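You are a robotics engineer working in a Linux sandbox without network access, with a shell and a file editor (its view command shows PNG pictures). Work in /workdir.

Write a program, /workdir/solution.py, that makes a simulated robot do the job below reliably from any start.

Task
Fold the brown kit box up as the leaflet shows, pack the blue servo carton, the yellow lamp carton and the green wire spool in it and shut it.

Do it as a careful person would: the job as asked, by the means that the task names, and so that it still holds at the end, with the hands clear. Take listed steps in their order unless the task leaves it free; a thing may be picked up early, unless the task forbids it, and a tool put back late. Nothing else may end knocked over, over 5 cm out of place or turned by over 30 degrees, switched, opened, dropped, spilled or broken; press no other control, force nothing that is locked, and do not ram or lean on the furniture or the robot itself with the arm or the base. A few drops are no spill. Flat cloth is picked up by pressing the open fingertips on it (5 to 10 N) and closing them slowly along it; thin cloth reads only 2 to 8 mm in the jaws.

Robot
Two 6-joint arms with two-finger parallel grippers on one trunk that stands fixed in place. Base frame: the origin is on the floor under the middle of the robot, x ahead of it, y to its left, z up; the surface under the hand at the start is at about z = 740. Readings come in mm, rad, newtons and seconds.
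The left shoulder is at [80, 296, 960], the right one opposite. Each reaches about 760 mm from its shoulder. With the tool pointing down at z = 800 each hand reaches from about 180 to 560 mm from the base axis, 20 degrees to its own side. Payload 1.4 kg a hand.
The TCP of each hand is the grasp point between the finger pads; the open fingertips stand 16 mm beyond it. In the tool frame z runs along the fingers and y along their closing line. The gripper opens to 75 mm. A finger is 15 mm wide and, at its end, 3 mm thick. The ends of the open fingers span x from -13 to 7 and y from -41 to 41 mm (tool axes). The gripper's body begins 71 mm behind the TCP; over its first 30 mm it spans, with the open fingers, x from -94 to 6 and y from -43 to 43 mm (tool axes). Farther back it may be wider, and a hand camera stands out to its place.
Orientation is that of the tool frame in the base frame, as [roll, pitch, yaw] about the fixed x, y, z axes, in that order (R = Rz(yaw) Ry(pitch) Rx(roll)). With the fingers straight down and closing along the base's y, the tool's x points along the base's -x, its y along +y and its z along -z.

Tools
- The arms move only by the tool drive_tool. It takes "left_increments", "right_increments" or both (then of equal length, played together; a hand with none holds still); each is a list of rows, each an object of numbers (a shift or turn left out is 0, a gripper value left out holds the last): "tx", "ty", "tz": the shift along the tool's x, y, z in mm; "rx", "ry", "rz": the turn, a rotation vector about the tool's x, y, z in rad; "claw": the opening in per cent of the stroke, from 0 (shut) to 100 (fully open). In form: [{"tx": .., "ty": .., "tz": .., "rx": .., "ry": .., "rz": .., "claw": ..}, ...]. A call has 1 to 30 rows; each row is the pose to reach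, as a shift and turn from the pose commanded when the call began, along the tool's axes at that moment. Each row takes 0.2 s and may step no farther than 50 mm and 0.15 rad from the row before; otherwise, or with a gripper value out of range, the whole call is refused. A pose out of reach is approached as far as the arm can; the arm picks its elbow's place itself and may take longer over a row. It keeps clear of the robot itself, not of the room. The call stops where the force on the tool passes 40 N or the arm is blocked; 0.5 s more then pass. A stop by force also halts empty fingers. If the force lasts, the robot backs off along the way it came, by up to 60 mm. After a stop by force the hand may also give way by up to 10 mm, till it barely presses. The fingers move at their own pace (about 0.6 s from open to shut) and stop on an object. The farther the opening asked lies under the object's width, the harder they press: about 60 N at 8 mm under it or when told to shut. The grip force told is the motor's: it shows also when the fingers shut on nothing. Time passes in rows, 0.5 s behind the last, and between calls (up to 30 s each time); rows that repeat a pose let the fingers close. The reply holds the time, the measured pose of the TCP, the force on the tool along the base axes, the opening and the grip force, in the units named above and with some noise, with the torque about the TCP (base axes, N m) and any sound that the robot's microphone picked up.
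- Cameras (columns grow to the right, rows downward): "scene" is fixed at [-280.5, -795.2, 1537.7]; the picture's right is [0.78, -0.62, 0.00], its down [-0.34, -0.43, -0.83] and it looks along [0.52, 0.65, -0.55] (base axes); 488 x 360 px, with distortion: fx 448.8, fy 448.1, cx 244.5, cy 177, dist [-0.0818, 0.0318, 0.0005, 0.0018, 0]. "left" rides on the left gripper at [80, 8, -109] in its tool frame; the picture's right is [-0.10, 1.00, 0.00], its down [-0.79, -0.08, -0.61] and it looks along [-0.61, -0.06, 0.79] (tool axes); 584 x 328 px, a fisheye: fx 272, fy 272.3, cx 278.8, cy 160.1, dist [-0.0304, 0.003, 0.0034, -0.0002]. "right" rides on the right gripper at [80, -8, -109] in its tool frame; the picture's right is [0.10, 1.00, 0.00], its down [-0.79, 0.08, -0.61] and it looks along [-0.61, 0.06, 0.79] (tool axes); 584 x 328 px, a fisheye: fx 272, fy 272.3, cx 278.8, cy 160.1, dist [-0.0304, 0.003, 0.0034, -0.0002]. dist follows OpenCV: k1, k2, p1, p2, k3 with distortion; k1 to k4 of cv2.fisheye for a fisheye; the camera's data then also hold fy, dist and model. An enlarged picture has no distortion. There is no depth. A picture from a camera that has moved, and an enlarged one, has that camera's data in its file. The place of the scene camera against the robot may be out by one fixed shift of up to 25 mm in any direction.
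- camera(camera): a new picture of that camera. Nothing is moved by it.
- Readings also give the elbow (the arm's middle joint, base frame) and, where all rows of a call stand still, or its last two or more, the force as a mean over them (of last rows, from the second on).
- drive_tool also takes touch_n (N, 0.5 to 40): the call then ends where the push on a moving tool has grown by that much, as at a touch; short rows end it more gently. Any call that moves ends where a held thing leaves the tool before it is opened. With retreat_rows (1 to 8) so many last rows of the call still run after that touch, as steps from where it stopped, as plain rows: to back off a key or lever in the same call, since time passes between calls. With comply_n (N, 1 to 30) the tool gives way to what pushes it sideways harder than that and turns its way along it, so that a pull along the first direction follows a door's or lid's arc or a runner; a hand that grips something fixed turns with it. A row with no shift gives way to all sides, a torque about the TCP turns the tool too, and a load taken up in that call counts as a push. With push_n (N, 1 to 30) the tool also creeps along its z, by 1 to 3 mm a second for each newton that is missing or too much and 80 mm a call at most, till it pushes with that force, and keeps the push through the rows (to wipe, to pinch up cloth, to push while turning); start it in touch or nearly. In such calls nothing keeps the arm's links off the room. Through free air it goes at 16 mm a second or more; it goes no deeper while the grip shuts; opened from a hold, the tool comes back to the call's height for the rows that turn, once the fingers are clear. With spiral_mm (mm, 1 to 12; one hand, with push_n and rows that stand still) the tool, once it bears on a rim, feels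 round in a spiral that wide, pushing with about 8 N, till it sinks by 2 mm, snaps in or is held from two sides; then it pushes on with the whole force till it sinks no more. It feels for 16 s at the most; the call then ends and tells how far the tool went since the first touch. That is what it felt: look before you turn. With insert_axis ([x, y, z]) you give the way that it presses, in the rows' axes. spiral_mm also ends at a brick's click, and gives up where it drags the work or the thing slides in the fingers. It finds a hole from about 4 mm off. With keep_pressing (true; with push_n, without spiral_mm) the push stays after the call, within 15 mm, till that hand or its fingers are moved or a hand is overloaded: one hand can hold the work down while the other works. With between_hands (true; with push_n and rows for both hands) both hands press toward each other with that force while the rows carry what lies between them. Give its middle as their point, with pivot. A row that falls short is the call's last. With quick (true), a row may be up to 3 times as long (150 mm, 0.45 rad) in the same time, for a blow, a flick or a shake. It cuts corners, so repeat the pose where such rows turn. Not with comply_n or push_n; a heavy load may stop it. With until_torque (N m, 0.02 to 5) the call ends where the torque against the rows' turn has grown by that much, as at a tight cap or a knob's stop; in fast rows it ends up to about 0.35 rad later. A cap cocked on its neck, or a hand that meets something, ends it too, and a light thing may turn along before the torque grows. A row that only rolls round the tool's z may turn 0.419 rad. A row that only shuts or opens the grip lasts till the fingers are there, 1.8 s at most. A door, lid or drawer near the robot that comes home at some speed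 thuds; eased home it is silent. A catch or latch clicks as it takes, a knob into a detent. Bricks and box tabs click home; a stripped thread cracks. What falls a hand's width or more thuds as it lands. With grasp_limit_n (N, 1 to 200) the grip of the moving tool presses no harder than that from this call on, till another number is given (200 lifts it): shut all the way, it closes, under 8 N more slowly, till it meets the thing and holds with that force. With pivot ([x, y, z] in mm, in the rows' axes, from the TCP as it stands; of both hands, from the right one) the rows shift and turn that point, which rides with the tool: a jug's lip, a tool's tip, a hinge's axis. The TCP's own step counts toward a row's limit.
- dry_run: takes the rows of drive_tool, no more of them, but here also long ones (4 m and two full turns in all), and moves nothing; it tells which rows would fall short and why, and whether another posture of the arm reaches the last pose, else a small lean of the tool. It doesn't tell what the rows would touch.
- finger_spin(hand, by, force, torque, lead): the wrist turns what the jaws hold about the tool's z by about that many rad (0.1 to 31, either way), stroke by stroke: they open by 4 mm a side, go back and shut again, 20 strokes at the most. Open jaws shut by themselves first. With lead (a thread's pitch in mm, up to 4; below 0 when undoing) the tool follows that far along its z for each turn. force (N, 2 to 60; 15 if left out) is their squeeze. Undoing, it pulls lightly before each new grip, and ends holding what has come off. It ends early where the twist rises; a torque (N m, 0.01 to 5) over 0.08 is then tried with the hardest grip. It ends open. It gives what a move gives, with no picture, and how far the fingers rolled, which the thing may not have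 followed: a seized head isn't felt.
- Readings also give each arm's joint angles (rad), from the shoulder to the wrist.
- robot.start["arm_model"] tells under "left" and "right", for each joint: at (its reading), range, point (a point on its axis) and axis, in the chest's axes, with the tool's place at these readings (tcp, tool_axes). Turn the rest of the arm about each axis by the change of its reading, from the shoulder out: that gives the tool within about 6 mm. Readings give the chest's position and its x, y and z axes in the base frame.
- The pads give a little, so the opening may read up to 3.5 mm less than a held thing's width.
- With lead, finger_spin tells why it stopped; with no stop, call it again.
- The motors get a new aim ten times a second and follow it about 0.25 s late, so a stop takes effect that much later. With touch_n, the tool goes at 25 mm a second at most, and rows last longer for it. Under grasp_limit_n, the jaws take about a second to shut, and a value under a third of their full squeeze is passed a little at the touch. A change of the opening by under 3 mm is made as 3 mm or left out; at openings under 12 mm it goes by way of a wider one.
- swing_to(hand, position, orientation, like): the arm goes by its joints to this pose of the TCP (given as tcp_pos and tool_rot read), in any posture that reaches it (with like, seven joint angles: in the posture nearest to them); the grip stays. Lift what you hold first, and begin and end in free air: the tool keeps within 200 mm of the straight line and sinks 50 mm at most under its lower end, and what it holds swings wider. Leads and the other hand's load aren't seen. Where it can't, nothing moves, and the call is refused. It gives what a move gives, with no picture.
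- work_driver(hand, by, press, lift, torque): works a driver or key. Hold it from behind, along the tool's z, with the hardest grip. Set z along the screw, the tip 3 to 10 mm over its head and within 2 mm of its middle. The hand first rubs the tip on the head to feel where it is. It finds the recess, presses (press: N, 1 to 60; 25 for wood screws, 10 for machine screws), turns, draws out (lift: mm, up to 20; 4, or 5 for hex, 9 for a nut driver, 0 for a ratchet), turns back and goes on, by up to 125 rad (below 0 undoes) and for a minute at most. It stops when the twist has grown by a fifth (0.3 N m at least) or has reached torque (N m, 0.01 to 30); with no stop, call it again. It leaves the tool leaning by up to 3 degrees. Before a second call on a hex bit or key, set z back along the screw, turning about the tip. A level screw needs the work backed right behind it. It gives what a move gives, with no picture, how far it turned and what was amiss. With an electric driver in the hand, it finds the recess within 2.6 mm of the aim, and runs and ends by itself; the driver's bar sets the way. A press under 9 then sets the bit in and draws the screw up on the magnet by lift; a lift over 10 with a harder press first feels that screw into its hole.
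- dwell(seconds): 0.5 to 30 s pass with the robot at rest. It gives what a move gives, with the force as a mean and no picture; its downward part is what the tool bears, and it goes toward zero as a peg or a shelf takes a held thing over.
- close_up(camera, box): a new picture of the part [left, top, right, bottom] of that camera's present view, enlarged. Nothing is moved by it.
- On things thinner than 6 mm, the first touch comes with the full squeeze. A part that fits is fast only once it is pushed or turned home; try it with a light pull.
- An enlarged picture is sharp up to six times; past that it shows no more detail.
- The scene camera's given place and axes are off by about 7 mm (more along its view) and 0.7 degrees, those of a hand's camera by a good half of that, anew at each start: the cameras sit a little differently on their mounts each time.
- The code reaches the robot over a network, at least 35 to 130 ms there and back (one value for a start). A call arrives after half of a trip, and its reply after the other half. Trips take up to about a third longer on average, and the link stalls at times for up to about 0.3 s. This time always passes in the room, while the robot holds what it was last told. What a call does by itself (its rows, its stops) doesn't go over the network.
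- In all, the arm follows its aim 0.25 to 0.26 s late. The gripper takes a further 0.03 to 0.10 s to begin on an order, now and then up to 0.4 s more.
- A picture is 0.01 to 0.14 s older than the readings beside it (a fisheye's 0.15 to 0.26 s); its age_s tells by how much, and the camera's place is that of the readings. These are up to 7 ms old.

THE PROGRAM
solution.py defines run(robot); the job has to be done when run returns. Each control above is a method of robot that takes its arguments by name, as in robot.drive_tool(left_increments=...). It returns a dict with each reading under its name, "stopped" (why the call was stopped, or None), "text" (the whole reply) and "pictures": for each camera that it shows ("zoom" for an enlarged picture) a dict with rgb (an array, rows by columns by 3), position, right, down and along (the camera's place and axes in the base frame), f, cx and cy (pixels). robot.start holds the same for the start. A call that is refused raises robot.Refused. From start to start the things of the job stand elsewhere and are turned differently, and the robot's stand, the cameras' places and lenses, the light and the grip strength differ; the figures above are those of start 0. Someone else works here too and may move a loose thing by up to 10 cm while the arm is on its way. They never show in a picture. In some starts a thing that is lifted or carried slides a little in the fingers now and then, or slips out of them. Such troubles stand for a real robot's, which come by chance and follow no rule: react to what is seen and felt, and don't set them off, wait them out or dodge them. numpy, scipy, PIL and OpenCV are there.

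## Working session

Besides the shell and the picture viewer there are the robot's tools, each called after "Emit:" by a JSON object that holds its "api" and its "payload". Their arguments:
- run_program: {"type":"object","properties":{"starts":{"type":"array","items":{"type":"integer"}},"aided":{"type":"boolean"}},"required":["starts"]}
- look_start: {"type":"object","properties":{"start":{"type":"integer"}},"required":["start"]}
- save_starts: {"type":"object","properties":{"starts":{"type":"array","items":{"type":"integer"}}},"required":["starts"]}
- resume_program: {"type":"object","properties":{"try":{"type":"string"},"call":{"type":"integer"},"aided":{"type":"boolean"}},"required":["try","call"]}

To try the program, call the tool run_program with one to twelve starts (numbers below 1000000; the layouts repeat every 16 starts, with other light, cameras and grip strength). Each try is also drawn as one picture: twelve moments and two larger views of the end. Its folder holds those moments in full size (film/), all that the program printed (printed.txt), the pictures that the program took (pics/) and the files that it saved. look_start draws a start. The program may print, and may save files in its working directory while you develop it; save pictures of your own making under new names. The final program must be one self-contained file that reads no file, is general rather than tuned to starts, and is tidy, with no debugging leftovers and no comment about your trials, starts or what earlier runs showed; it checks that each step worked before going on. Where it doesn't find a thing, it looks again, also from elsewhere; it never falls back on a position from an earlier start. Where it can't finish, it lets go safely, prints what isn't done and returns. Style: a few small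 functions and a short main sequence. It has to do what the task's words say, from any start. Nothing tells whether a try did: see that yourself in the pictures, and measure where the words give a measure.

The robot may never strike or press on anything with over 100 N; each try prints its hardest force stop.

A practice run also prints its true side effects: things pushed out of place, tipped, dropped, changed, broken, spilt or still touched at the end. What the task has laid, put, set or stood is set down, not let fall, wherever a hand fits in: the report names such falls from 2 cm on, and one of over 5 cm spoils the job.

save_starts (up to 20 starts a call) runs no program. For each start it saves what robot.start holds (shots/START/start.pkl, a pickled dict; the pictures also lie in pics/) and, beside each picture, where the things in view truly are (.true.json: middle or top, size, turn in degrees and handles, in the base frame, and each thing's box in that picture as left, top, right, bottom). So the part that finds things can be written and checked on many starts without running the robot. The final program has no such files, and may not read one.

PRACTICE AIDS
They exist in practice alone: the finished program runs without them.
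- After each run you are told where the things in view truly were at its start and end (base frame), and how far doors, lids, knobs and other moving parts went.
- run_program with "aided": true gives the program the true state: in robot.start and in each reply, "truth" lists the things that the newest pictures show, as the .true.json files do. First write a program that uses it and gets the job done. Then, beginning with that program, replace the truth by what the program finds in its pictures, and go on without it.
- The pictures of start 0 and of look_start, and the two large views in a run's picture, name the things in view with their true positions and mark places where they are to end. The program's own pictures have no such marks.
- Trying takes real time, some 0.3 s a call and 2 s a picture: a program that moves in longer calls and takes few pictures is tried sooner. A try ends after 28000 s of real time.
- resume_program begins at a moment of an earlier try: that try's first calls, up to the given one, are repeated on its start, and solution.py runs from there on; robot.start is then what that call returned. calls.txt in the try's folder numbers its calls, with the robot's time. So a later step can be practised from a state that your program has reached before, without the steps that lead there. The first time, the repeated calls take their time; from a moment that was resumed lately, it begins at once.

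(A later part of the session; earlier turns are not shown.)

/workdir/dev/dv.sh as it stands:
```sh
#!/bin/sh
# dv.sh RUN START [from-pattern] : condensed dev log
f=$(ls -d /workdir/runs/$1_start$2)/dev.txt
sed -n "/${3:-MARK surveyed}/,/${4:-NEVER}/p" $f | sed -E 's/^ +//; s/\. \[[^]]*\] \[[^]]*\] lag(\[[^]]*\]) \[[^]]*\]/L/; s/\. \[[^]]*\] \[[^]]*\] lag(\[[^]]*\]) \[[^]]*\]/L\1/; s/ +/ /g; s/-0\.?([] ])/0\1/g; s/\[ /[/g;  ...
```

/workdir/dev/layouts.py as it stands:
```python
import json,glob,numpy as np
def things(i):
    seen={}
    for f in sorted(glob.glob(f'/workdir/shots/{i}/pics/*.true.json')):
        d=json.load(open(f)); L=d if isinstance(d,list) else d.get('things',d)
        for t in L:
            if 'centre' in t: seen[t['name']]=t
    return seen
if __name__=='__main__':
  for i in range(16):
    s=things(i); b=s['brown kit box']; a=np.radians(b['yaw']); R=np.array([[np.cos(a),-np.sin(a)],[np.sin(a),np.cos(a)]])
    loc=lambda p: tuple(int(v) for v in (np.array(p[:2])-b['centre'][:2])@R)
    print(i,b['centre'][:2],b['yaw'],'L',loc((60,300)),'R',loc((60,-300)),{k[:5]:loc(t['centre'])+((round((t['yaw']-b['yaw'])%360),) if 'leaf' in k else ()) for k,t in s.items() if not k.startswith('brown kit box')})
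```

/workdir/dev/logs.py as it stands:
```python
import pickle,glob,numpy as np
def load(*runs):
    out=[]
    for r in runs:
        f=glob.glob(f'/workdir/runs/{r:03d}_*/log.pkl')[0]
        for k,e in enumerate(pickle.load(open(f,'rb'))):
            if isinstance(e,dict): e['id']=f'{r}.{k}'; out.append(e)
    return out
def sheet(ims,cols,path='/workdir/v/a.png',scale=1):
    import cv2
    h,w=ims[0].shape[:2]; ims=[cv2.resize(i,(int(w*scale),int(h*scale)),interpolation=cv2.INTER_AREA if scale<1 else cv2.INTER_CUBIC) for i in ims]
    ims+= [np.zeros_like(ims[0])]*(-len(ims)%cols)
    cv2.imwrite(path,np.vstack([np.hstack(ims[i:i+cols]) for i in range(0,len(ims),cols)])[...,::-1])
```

```bash
cd /workdir/dev; for s in 0 1 2 5 8 7 10 15; do echo "== $s"; grep -E "TRANSFER|grasped|\. set" /workdir/runs/068_start$s/dev.txt | cut -c1-170 | head -14; done; cat top.py | head -60; cat fake.py
```

```text
== 0
TRANSFER blue servo carton -1.58 left ([0.26, -0.06, -0.96], '(430,-52,97)')
     . grasped ([386.0, 298.0, 751.0], 152.0, 0) w43  wt82 iw98
     . set ([385.0, 297.0, 751.0], 151.0, 0) w43  wt82 iw98
TRANSFER yellow lamp carton -0.1 left ([0.25, -0.05, -0.97], '(360,-37,123)')
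     . grasped ([528.0, 266.0, 750.0], -165.0, 0)   wt82 iw98
TRANSFER yellow lamp carton 0.04 left ([0.21, -0.08, -0.97], '(358,-41,119)')
     . grasped ([496.0, 285.0, 758.0], -160.0, 90) w19  wt82 iw98
TRANSFER yellow lamp carton -0.26 left ([0.13, 0.16, -0.98], '(358,-40,116)')
     . grasped ([497.0, 283.0, 758.0], -163.0, 90) w19  wt82 iw98
TRANSFER yellow lamp carton -0.3 left ([0.26, 0.04, -0.96], '(357,-43,122)')
     . grasped ([497.0, 288.0, 758.0], -165.0, 90) w19  wt82 iw98
TRANSFER yellow lamp carton -0.07 left ([0.2, -0.02, -0.98], '(359,-40,115)')
     . grasped ([497.0, 291.0, 758.0], -174.0, 90) w20  wt82 iw98
TRANSFER yellow lamp carton 0.18 left ([0.3, 0.01, -0.95], '(360,-38,122)')
== 1
TRANSFER blue servo carton -0.58 left ([0.46, -0.01, -0.89], '(444,-51,107)')
TRANSFER blue servo carton -0.46 left ([0.43, -0.04, -0.9], '(445,-52,118)')
TRANSFER blue servo carton -0.94 left ([0.27, -0.02, -0.96], '(444,-51,111)')
     . grasped ([516.0, 226.0, 751.0], -73.0, 0) w41  
     . set ([515.0, 225.0, 751.0], -73.0, 0) w41  
TRANSFER yellow lamp carton -2.23 left ([-0.02, 0.19, -0.98], '(365,-37,98)')
     . grasped ([592.0, 302.0, 750.0], 87.0, 0)   
TRANSFER yellow lamp carton -inf left False
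TRANSFER yellow lamp carton -1.03 left ([0.43, -0.29, -0.85], '(440,227,63)')
     . grasped ([599.0, 352.0, 750.0], 89.0, 0) w38  
     . set ([598.0, 354.0, 750.0], 79.0, 0) w38  
TRANSFER yellow lamp carton -0.02 left ([0.27, -0.02, -0.96], '(366,-43,116)')
     . grasped ([440.0, 235.0, 750.0], 63.0, 0) w35  
     . set ([439.0, 236.0, 750.0], 61.0, 0) w35  
== 2
TRANSFER blue servo carton 0.86 left ([-0.0, 0.0, -1.0], '(414,435,292)')
     . grasped ([397.0, 198.0, 751.0], -97.0, 0) w41  wt58 rfe89 lfe89
     . set ([395.0, 198.0, 751.0], -98.0, 0) w41  wt58 rfe89 lfe89
TRANSFER yellow lamp carton 0.36 left ([0.4, 0.03, -0.92], '(544,421,138)')
     . grasped ([583.0, 174.0, 750.0], 151.0, 0) w35  wt58 rfe89 lfe89
     . set ([583.0, 172.0, 750.0], 154.0, 0) w35  wt58 rfe89 lfe89
TRANSFER blue servo carton -1.59 left ([-0.03, 0.03, -1.0], '(444,-58,251)')
     . grasped ([411.0, 434.0, 751.0], -67.0, 0) w40  
     . set ([408.0, 433.0, 751.0], -68.0, 0) w40  
TRANSFER yellow lamp carton -0.04 left ([0.55, 0.02, -0.84], '(367,-39,133)')
TRANSFER yellow lamp carton 0.08 left ([0.39, 0.08, -0.92], '(370,-38,131)')
TRANSFER yellow lamp carton 0.13 left ([0.46, -0.01, -0.89], '(369,-37,133)')
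TRANSFER yellow lamp carton 0.2 left ([0.42, 0.05, -0.91], '(368,-40,137)')
     . grasped ([551.0, 412.0, 750.0], 137.0, 0) w35  
== 5
TRANSFER blue servo carton -1.3 left ([0.06, -0.16, -0.99], '(448,-39,57)')
     . grasped ([328.0, 202.0, 751.0], 138.0, 0) w43  rbe94
     . set ([328.0, 202.0, 751.0], 138.0, 0) w43  rbe94
TRANSFER yellow lamp carton -0.01 left ([0.11, 0.06, -0.99], '(379,-52,184)')
     . grasped ([437.0, 217.0, 750.0], 152.0, 0) w36  rbe94
     . set ([438.0, 219.0, 750.0], 152.0, 0) w35  rbe94
TRANSFER green wire spool 0.65 left ([-0.01, -0.34, -0.94], '(405,9,118)')
     . grasped ([551.0, 123.0, 751.0], -78.0, 0) w45  rbe94
     . set ([552.0, 123.0, 751.0], -78.0, 0) w45  rbe94
== 8
TRANSFER blue servo carton -1.37 left ([0.47, 0.04, -0.88], '(427,-48,105)')
     . grasped ([587.0, 241.0, 751.0], -69.0, 0) w42  rbe94 lbe89
     . set ([585.0, 240.0, 751.0], -70.0, 1) w42  rbe94 lbe89
TRANSFER yellow lamp carton -0.4 left ([0.09, -0.04, -1.0], '(350,-58,185)')
     . grasped ([341.0, 196.0, 750.0], 100.0, 0) w36  rbe94 lbe89
     . set ([337.0, 194.0, 750.0], 104.0, 0) w36  rbe94 lbe89
TRANSFER green wire spool 0.96 left ([0.0, -0.03, -1.0], '(377,11,129)')
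     . grasped ([387.0, 321.0, 751.0], 171.0, 0) w45  rbe94 lbe89
     . set ([387.0, 320.0, 751.0], 171.0, 0) w45  rbe94 lbe89
== 7
TRANSFER blue servo carton -0.92 left ([0.21, -0.04, -0.98], '(436,-48,200)')
     . grasped ([525.0, 281.0, 751.0], -162.0, 0) w43  lf32
     . set ([524.0, 283.0, 751.0], -164.0, 0) w43  lf32
TRANSFER yellow lamp carton -0.34 left ([-0.34, -0.05, -0.94], '(363,-31,128)')
TRANSFER yellow lamp carton -0.41 left ([0.35, 0.08, -0.93], '(366,-36,135)')
TRANSFER yellow lamp carton -0.19 left ([0.25, 0.15, -0.96], '(364,-37,132)')
     . grasped ([551.0, 189.0, 750.0], -81.0, 0) w37  lf32
     . set ([549.0, 189.0, 750.0], -82.0, 0) w37  lf32
TRANSFER green wire spool -0.69 left ([0.7, -0.09, -0.71], '(384,4,198)')
TRANSFER green wire spool -0.77 left ([0.51, 0.5, -0.7], '(404,12,83)')
TRANSFER green wire spool -0.39 left ([0.71, -0.12, -0.7], '(382,11,208)')
TRANSFER green wire spool -0.75 left ([0.68, 0.13, -0.72], '(386,13,213)')
TRANSFER green wire spool -0.63 left ([0.68, 0.19, -0.71], '(381,7,201)')
TRANSFER green wire spool -0.48 left ([0.04, 0.71, -0.7], '(393,5,184)')
== 10
TRANSFER blue servo carton -0.81 left ([0.35, -0.07, -0.94], '(447,-53,110)')
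     . grasped ([511.0, 313.0, 751.0], -129.0, 0) w42  
     . set ([510.0, 314.0, 751.0], -130.0, 0) w42  
TRANSFER yellow lamp carton 0.02 left ([0.52, -0.07, -0.85], '(367,-41,132)')
TRANSFER yellow lamp carton -0.07 left ([0.49, 0.05, -0.87], '(366,-45,138)')
TRANSFER yellow lamp carton 0.02 left ([0.56, 0.02, -0.83], '(367,-44,144)')
TRANSFER yellow lamp carton 0.08 left ([0.55, 0.05, -0.84], '(370,-41,135)')
TRANSFER yellow lamp carton -0.06 left ([0.59, 0.05, -0.8], '(368,-44,136)')
TRANSFER yellow lamp carton -0.04 left ([0.55, 0.04, -0.83], '(371,-45,143)')
TRANSFER yellow lamp carton 0.13 left ([0.49, -0.01, -0.87], '(370,-40,138)')
== 15
TRANSFER blue servo carton -2.85 left ([0.63, 0.38, -0.68], '(448,-46,91)')
TRANSFER blue servo carton -2.99 left ([0.47, 0.47, -0.75], '(448,-46,98)')
TRANSFER blue servo carton -3.0 left ([0.52, 0.42, -0.75], '(447,-48,93)')
TRANSFER blue servo carton -2.68 left ([0.63, 0.34, -0.7], '(443,-47,95)')
TRANSFER blue servo carton -3.13 left ([0.63, 0.35, -0.69], '(440,-43,106)')
TRANSFER blue servo carton -2.97 left ([0.62, 0.28, -0.73], '(446,-49,85)')
TRANSFER blue servo carton -3.14 left ([0.54, 0.41, -0.73], '(446,-50,83)')
from fake import *
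import layouts,cv2
globals().update({k:v for k,v in S.__dict__.items() if not k.startswith('__') and k!='print'})
LEAF=pickle.load(open('leaflets.pkl','rb'))
K=.36
def px(p): p=np.asarray(p); return np.stack([(560-p[...,1])*K,(900-p[...,0])*K],-1).round().astype(int)
def canvas(tag):
    im=np.full((int(800*K),int(1120*K),3),255,'u1')
    for v in range(100,900,100): cv2.line(im,tuple(px((v,600)).tolist()),tuple(px((v,-600)).tolist()),(230,230,230))
    for v in range(-500,600,100): cv2.line(im,tuple(px((0,v)).tolist()),tuple(px((900,v)).tolist()),(230,230,230) if v else (180,180,180))
    cv2.rectangle(im,tuple(px((162,445)).tolist()),tuple(px((0,-445)).tolist()),(90,90,90),-1); cv2.rectangle(im,(0,0),(im.shape[1]-1,im.shape[0]-1),(0,0,0))
    cv2.putText(im,str(tag),(5,20),0,.6,(0,0,0),1); return im
def dbox(im,b,c=(30,90,160)):
    for n in PANELS: cv2.polylines(im,[px(apply(b.frame(n),OUTLINES[n]))],True,c)
def dblock(im,b,c):
    P=apply(b.pose,np.c_[(*grid(*zip(b.low,b.high)),)]); cv2.polylines(im,[cv2.convexHull(px(P))],True,c,2)
COL={'b':(255,0,0),'y':(0,200,230),'g':(0,160,0),'l':(120,120,120)}
def world(i):
    s=layouts.things(i); b=s['brown kit box']; rig=Rig(Fake(i)); rig.box=Box(level(*b['centre'][:2],b['yaw'],740))
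    for n in ITEMS:
        if n in s: note_item(rig,n,level(*s[n]['centre'][:2],s[n]['yaw'],740))
    rig.things['leaflet']=Block(LEAF[i]@LEAFLET_LEAN,(-213,0,-100),(213,300,3)); return rig
def drig(rig,tag):
    im=canvas(tag); dbox(im,rig.box)
    for n,b in rig.things.items():
        if n not in FURNITURE: dblock(im,b,COL[n[0]])
    return im
if __name__=='__main__':
    ims=[drig(world(i),i) for i in range(16)]
    cv2.imwrite('/workdir/v/a.png',np.vstack([np.hstack(ims[k:k+4]) for k in range(0,16,4)]))
"""kinematic stand-in for the robot: catches coding errors, refusals and reach problems"""
import sys,pickle,importlib.util,numpy as np
from scipy.spatial.transform import Rotation
spec=importlib.util.spec_from_file_location('sol','/workdir/solution.py'); S=importlib.util.module_from_spec(spec); spec.loader.exec_module(S)
class Fake:
    class Refused(Exception): pass
    def __init__(s,i=2):
        s.start=pickle.load(open(f'/workdir/shots/{i}/start.pkl','rb')); s.r=dict(s.start); s.r['stopped']=None; s.r['text']=''; s.r.pop('truth',None); s.t=0; s.calls=0
        s.T={h:S.frame(s.r[h+'_tcp_pos'],Rotation.from_euler('xyz',s.r[h+'_tool_rot']).as_matrix()) for h in('left','right')}
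        s.chain={h:S.Chain(s.start,h) for h in s.T}
    def rep(s,dt):
        s.t+=dt; s.calls+=1; s.r=dict(s.r,clock=s.t)
        for h,T in s.T.items(): s.r[h+'_tcp_pos']=T[:3,3].tolist(); s.r[h+'_tool_rot']=Rotation.from_matrix(T[:3,:3]).as_euler('xyz').tolist()
        return s.r
    def drive_tool(s,**k):
        for h in s.T:
            rows=k.get(h+'_increments')
            if rows:
                assert 1<=len(rows)<=30; last=np.eye(4); n=len(rows)
                for r in rows:
                    D=S.exp6(np.array([r[a] for a in('tx','ty','tz','rx','ry','rz')])); d=S.log6(np.linalg.inv(last)@D); last=D
                    assert np.linalg.norm(d[:3])<=50 and np.linalg.norm(d[3:])<=.15,d
                    if s.chain[h].solve(s.T[h]@D)[1]<-.02: s.limits=getattr(s,'limits',0)+1
                s.T[h]=s.T[h]@D; s.r[h+'_gripper_width']=r['claw']*.75
        return s.rep(.6+.2*n)
    def swing_to(s,hand,position,orientation): s.T[hand]=S.frame(position,Rotation.from_euler('xyz',orientation).as_matrix()); return s.rep(1.5)
    def dwell(s,seconds): return s.rep(seconds+.6)
    def camera(s,camera): return s.rep(.1)
    def close_up(s,camera,box): return {'pictures':{'zoom':s.start['pictures'][camera]}}
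```

```bash
cd /workdir/dev; cat vw.py t40.py; ./dv.sh 068 5 "MARK packed" | head -40
```

```text
from fake import *
from logs import sheet
import glob
globals().update({k:v for k,v in vars(S).items() if not k.startswith('__') and k!='print'})
def entries(run):
    L=pickle.load(open(glob.glob(f'/workdir/runs/{run}/log.pkl')[0],'rb'))
    for k,e in enumerate(L): e['pic']['rgb']=cv2.imdecode(e['pic']['rgb'],1); e['id']=f'{run}.{k}'
    return L
def view_of(e,camera=None): return View(e['pic'],e['pose']@e['mount'] if camera is None else camera,np.vstack(e['balls']),e['grey'])
def draw(v,box,camera=None,tag='',s=1):
    v=copy(v); v.camera=v.camera if camera is None else camera; im=v.picture['rgb'].copy(); im[v.clear==0]=im[v.clear==0]*.6+(40,0,0); im=cv2.resize(im,None,fx=s,fy=s,interpolation=cv2.INTER_CUBIC)
    _,p,a,size,card,J=visible_edges(v,box); o=edge_offsets(v,p,a,size,card,2+0*size)
    for u,ok,c in zip(v.pixels(p),abs(o)<1.2*edge_noise(size,card),card): cv2.circle(im,tuple(int(t) for t in (u+.5)*s),1,((0,255,255) if c else (0,255,0)) if ok else (255,0,0),-1)
    cv2.putText(im,tag,(5,20),0,.6,(255,255,0),2); return im
if __name__=='__main__':
    ims=[]
    for a in sys.argv[1:]:
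        run,ks=a.split(':'); L=entries(run)
        for k in ks.split(','):
            e=L[int(k)]; f=e['fit']; ims.append(draw(view_of(e),Box(*(f[:2] if f else e['true'])),f[2] if f else None,e['id']))
    sheet(ims,min(2,len(ims)),scale=1.2)
import pickle,sys,cv2,numpy as np
def ims(run,idx):
    L=pickle.load(open(f'/workdir/runs/{run}/log.pkl','rb'))
    out=[]
    for i in idx:
        e=L[i]; im=cv2.imdecode(e['pic']['rgb'],1)[...,::-1].copy()
        cv2.putText(im,f'{run} {i}',(5,20),0,.6,(0,0,255),2); out.append(im)
    return out
if __name__=='__main__':
    I=[]
    for a in sys.argv[1:]:
        r,i=a.split(':'); I+=ims(r,[int(k) for k in i.split(',')])
    while len(I)%2: I.append(I[0]*0)
    cv2.imwrite('/workdir/v/a.png',np.vstack([np.hstack(I[k:k+2]) for k in range(0,len(I),2)]))

MARK packed 1506.3 (406,-11,175) fw90 wt90 iw90 bw34 l19 lf56 rs90 rfe90 rbe97 rlw87 ls90 lfe90 lbe92 llw85
SHUT
plan (406,-11,175) 0.26 right
see125 l t1510 150/59 (406,-12,175) T (409,-11,175) rbe94 | amiss l ;hold left [6.1 -78.4 49.4] [-0.0, 0.5, -0.87]
see126 r t1518 41/1 (404,-10,175) T (409,-11,175) rbe94  ;work right [[1.0, -0.0, 0.0], [-0.0, -0.85, -0.53], [1.0, 169.99, 54.57]]
L w10 rbe94
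L w20 bw64 l23 rbe94
L w36 bw90 l35 rbe94
L w39 bw91 l41 rbe94
L w39 bw91 l46 rbe94
L w39 bw91 l53 rbe94
see127 l t1530 119/3 (405,-13,175) l53 T (410,-9,175) rbe94 
L w46 rbe94
L w43 l63 rbe94
L w39 l65 lf70 rbe94
L w36 l69 lf83 rbe94
L w30 l72 lf95 rbe94
L w30 l74 lf95 rbe94
L w30 l75 lf92 rbe94
L w30 bw87 l78 lf91 rbe94
L w30 bw87 l78 lf91 rbe94
L w36 bw87 l79 lf90 rbe94
L bw87 l79 lf89 rbe94
L bw86 l80 lf88 rbe89
L bw86 l80 lf88 rbe89
L bw86 l80 lf88 rbe89 ;. pressed bw86 l80 lf88 rbe89
see128 l t1559 140/15 (404,-11,174) bw86 l86 lf70 T (410,-10,175) l80 lf89 rbe89 
apart [127. 131. 5.4]
see129 l t1563 112/26 (404,-11,175) bw86 l80 lf90 T (410,-10,175) rbe89 
apart [223.4 227.4 4.6]
see130 l t1568 98/7 (404,-7,175) bw85 l81 lf90 T (410,-10,175) rbe89 
apart [317.2 285.6 -2.8]
see131 l t1572 163/18 (405,-10,175) bw87 l80 lf89 T (410,-10,175) rbe89 
apart [469.4 426.4 19.6]
SHUT
plan (405,-10,175) 0.86 right
see132 l t1577 77/0 (404,-10,175) T (410,-10,175) rbe89  ;hold left [0.1 -78.2 49.6] [-0.17, 0.49, -0.85]
see133 r t1582 57/0 (406,-10,175) T (410,-10,175) rbe89  ;work right [[1.0, -0.0, 0.0], [-0.0, -0.85, -0.53], [1.0, 83.75, 61.64]]
L w10 bw90 l75 lf94 rbe90
```

```bash
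cd /workdir/dev; for s in 2 5 8; do echo "== $s"; sed -n '/^SHUT/,/apart/p' /workdir/runs/068_start$s/dev.txt | head -28 | sed -E 's/ +/ /g' | cut -c1-150 | tail -23; done
```

```text
== 2
 work right [[1.0, -0.0, 0.0], [-0.0, -0.85, -0.53], [1.0, 164.53, 60.03]]
 . [0. 0. 0.] [0. 0. 0.] lag[-0.6 0.2 -0.2] [ 0. -0. 0.] w10 
 . [-0. -1.5 -0.1] [-0.1 -0. -0. ] lag[-0.6 1.7 -0.8] [0.5 1.2 0. ] w20 bw67 l27
 . [-0. -2.8 -2.2] [-0.1 0.4 0. ] lag[-1. 0.6 1.4] [ 0.3 2. -0.2] w36 bw91 l37
 . [-0. -3.1 -3.3] [-0.1 0.8 0.4] lag[-0.9 0.9 0.2] [ 0.4 1.9 -0.3] w39 bw91 l44
 . [-0. -3.1 -3.9] [-0.1 1.1 0.6] lag[-1. 0.3 0. ] [ 0.3 1.9 -0.2] w39 bw91 l47
 . [-0. -2.6 -4.9] [-0.2 1.2 0.6] lag[-1. -0.1 -0.4] [-0.1 1.9 -0.1] w39 bw91 l56
 see133 l t1886 113/5 (411,-21,173) l57 | true (414,-22,174) 
 . [0. 0. 0.] [0. 0. 0.] lag[-1.1 0.7 2. ] [-0. -1.2 -1.5] w46 l60
 . [ 0. 0. -1.] [-0. 0. 0.3] lag[-1.2 0.6 2.5] [-0.2 -0.7 -2.6] w43 l63
 . [-0. 1.4 -1.7] [-0. -0. 0.7] lag[-2.8 0.1 3.9] [-0.1 -1.8 -4.4] w39 l67 lf63
 . [-0. 3.2 -2.4] [-0.1 -0.2 1.3] lag[-2.9 -0.8 2.2] [ 0.1 -2.6 -5. ] w37 l70 lf78
 . [-0. 5. -2.9] [-0.2 -0.4 1.6] lag[-2.9 -1.9 1.1] [ 0.4 -3.9 -5.1] w30 l71 lf99
 . [-0. 5.2 -2.5] [-0.3 -0.7 1.8] lag[-2.2 -4.3 -2.5] [ 0.3 -3.6 -5.4] w30 l75 lf99
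 . [-0. 5.2 -1.9] [-0.4 -1.2 1.7] lag[-1.6 -5. -3.8] [ 1.5 -1.8 -8.6] w30 bw86 l83 lf94 rbe90 lbe90
 . [-0. 5.2 -1.9] [-0.6 -1.7 1.5] lag[-0.2 -3.5 -1.9] [ 2.2 -1.6 -9.1] w30 bw86 l84 lf94 rbe89 lbe89
 . [0. 0. 0.] [0. 0. 0.] lag[-0.1 -0.3 1.1] [-0.7 1.5 -0.9] w36 bw87 l84 lf91 rbe89 lbe89
 . [0. 0. 0.] [ 0.1 -0.1 0.2] lag[-1.1 0.9 1.1] [-0.5 1.8 -1. ] bw87 l84 lf91 rbe89 lbe89
 . [ 0. 0. -2.] [ 0. -0.1 0.3] lag[-3.4 2.3 3.1] [-1.4 2.6 -1.8] bw87 l86 lf91 rbe89 lbe89
 . [ 0. 0. -3.] [-0.1 -0. 0.7] lag[-4.3 3.2 5. ] [-1.2 3.7 -3.1] bw88 l94 lf85 rbe89 lbe90
 . [ 0. 0. -3.] [-0.2 0.1 1.3] lag[-2.7 2.6 5. ] [-0.9 4.2 -4. ] bw88 l95 lf85 rbe89 lbe90
 . pressed bw88 l95 lf85 rbe89 lbe90
 see134 l t1916 103/11 (406,-18,173) l89 lf60 | true (414,-23,173) l95 lf85 rbe89 | amiss bw
== 5
 work right [[1.0, -0.0, 0.0], [-0.0, -0.85, -0.53], [1.0, 169.99, 54.57]]
 . [0. 0. 0.] [0. 0. 0.] lag[-1. 0.7 0.9] [-0. 0. 0.1] w10 rbe94
 . [-0. -1.5 0. ] [-0. 0.3 0.2] lag[-0.1 1.3 -0.9] [ 0.9 0.7 -0.1] w20 bw64 l23 rbe94
 . [ 0. -2.9 -2. ] [-0. 0.6 0.3] lag[-0.6 -0.4 3.3] [ 1.4 1.7 -0.2] w36 bw90 l35 rbe94
 . [-0. -3.1 -3.2] [0. 1. 0.9] lag[-0.4 -1.5 1.6] [ 1.2 1.4 -0.2] w39 bw91 l41 rbe94
 . [ 0. -3.1 -3.9] [0. 0.8 1. ] lag[-0.9 -2.4 1. ] [ 1.4 1.5 -0.3] w39 bw91 l46 rbe94
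 . [ 0. -2.6 -4.9] [-0.1 0.3 0.8] lag[-1.2 -2.9 -0.6] [ 0.6 0.8 -0.1] w39 bw91 l53 rbe94
 see127 l t1530 119/3 (405,-13,175) l53 | true (410,-9,175) rbe94 
 . [0. 0. 0.] [0. 0. 0.] lag[-0.2 2.8 1. ] [-0.1 -0.9 -1. ] w46 rbe94
 . [ 0. 0. -1.] [0. 0.2 0.1] lag[-0.2 1. 3.2] [-0. 0. -4.1] w43 l63 rbe94
 . [ 0. 1.4 -1.7] [0. 0.2 0.7] lag[-1.2 0.6 2.1] [-0.3 -1.2 -4.9] w39 l65 lf70 rbe94
 . [ 0. 3.1 -2.3] [-0. 0.2 1. ] lag[-1.1 -0.5 1.9] [ 0. -2.5 -5.4] w36 l69 lf83 rbe94
 . [ 0. 4.8 -2.8] [-0.1 0. 1.4] lag[-1.1 -1. 0.1] [ 0.5 -6.7 -4.2] w30 l72 lf95 rbe94
 . [ 0. 5. -2.4] [-0.1 -0.2 1.5] lag[ 0.4 -5.9 -5.1] [ 0.5 -6.7 -4.3] w30 l74 lf95 rbe94
 . [ 0. 5. -2.4] [-0.1 -0.8 1.2] lag[ 0.1 -4.6 -2.6] [ 0.8 -6.1 -5.4] w30 l75 lf92 rbe94
 . [ 0. 5. -1.9] [-0.1 -1.5 1.2] lag[ 1. -4.5 -10.5] [ 1. -5.6 -6.3] w30 bw87 l78 lf91 rbe94
 . [ 0. 5. -1.9] [-0.2 -1.3 -0.2] lag[ 0.7 -4.4 -10.3] [ 0.9 -5.7 -6.4] w30 bw87 l78 lf91 rbe94
 . [0. 0. 0.] [0. 0. 0.] lag[-1.2 0.9 0.8] [-0.9 2. -0.4] w36 bw87 l79 lf90 rbe94
 . [0. 0. 0.] [-0.1 0.1 0.1] lag[-0.9 -1.6 -0.2] [-0.2 1.4 -0.4] bw87 l79 lf89 rbe94
 . [ 0. 0. -2.] [-0.1 -0.1 0.1] lag[ 1.4 -0.7 -13.6] [-0.6 2. -0.4] bw86 l80 lf88 rbe89
 . [ 0. 0. -2.] [-0.2 0.4 -2.5] lag[ -0.3 -1.9 -13.5] [-0.3 1.5 -0.4] bw86 l80 lf88 rbe89
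 . [ 0. 0. -3.] [-0.4 0.8 -5. ] lag[ 0.2 -3.2 -32.4] [-0.2 1.7 -0.4] bw86 l80 lf88 rbe89
 . pressed bw86 l80 lf88 rbe89
== 8
 see128 r t1583 49/0 (383,-15,175) | true (386,-17,175) rbe94 rlw85 
 work right [[1.0, -0.0, 0.0], [-0.0, -0.85, -0.53], [1.0, 168.16, 56.81]]
 . [0. 0. 0.] [0. 0. 0.] lag[-1.3 1.3 0.1] [ 0. -0. 0.] w10 rbe94 rlw85 lbe89
 . [ 0. -1.5 0. ] [-0.1 0.4 0.2] lag[-1.8 1.7 -1.3] [ 0.5 0.1 -0.3] w20 bw66 l24 rbe94 rlw85 lbe89
 . [ 0. -2.9 -2. ] [-0.2 0.8 0.2] lag[-1.6 0.5 1.4] [ 0.3 0.3 -0.1] w36 bw90 l34 rbe94 rlw85
 . [ 0. -3.2 -3.2] [-0.3 1.2 0.5] lag[-2.2 0.2 0.5] [ 0.2 0.4 -0.1] w39 bw91 l43 rbe94 rlw85
 . [ 0. -3.1 -3.9] [-0.4 1.3 0.6] lag[-2.2 -0.7 -0.7] [0. 0.3 0.1] w39 bw91 l46 rbe94 rlw86
 . [ 0. -2.6 -4.9] [-0.6 0.9 0.2] lag[-2.2 -0.5 -0.8] [ 0.1 0.5 -0.1] w39 bw91 l57 rbe94 rlw87
 see129 l t1595 116/5 (385,-19,175) l58 | true (386,-17,175) rbe94 
 . [0. 0. 0.] [0. 0. 0.] lag[-0.2 0.1 1.3] [ 0.2 -1.1 -1.7] w46 l61 rbe94 rlw87
 . [ 0. 0. -1.] [ 0. -0. 0.2] lag[-1.6 2. 3.1] [ 0. -0.9 -2.3] w44 l63 rbe94 rlw87
 . [-0. 1.4 -1.7] [-0. 0. 0.7] lag[-3.2 -0.3 0.8] [ 0.1 -1.8 -3.7] w40 l66 lf64 rbe94 rlw87
 . [-0. 3.2 -2.3] [-0.2 -0. 0.8] lag[-3.1 -0.4 1.7] [ 0.1 -2.8 -4.8] w37 l69 lf78 rbe94 rlw87
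 . [-0. 4.9 -2.9] [-0.4 -0.2 1.1] lag[-2.9 -0.8 0.4] [ 0.3 -3.3 -4.6] w30 l70 lf96 rbe94 rlw87
 . [-0. 5. -2.4] [-0.6 -0.3 1.2] lag[-2.3 -2. -1.7] [ 0.4 -3.2 -5.1] w30 l75 lf98 rbe94 rlw87
 . [-0. 5. -1.9] [-0.8 -0.5 1. ] lag[-0.9 -3.4 -2.1] [ 1.6 -2.2 -7.8] w30 bw87 l83 lf96 rbe92 rlw88
 . [0. 0. 0.] [0. 0. 0.] lag[-0.1 0. -0. ] [-0.8 2.7 -2.3] w36 bw86 l84 lf92 rbe89 rlw88 lbe89
 . [0. 0. 0.] [-0. 0. -0.] lag[-1.1 1.1 0.1] [-0.8 2.7 -2.3] bw86 l84 lf92 rbe89 rlw87 lbe89
 . [ 0. 0. -2.] [-0.1 0.1 -0.1] lag[-2.7 1.4 2.7] [-0.4 2.8 -3.3] bw87 l86 lf91 rbe89 rlw87 lbe89
 . [ 0. 0. -3.] [-0.2 0.1 0.3] lag[-2.4 2.5 3.9] [ 0.5 3.5 -3.5] bw88 l94 lf86 rbe90 rlw87 lbe90
 . pressed bw88 l94 lf86 rbe90 rlw87 lbe90
 see130 l t1622 129/15 (386,-23,174) bw95 l83 | true (387,-17,174) bw88 l94 lf86 rbe90 
 apart [ 88.2 120. 34.8]
```

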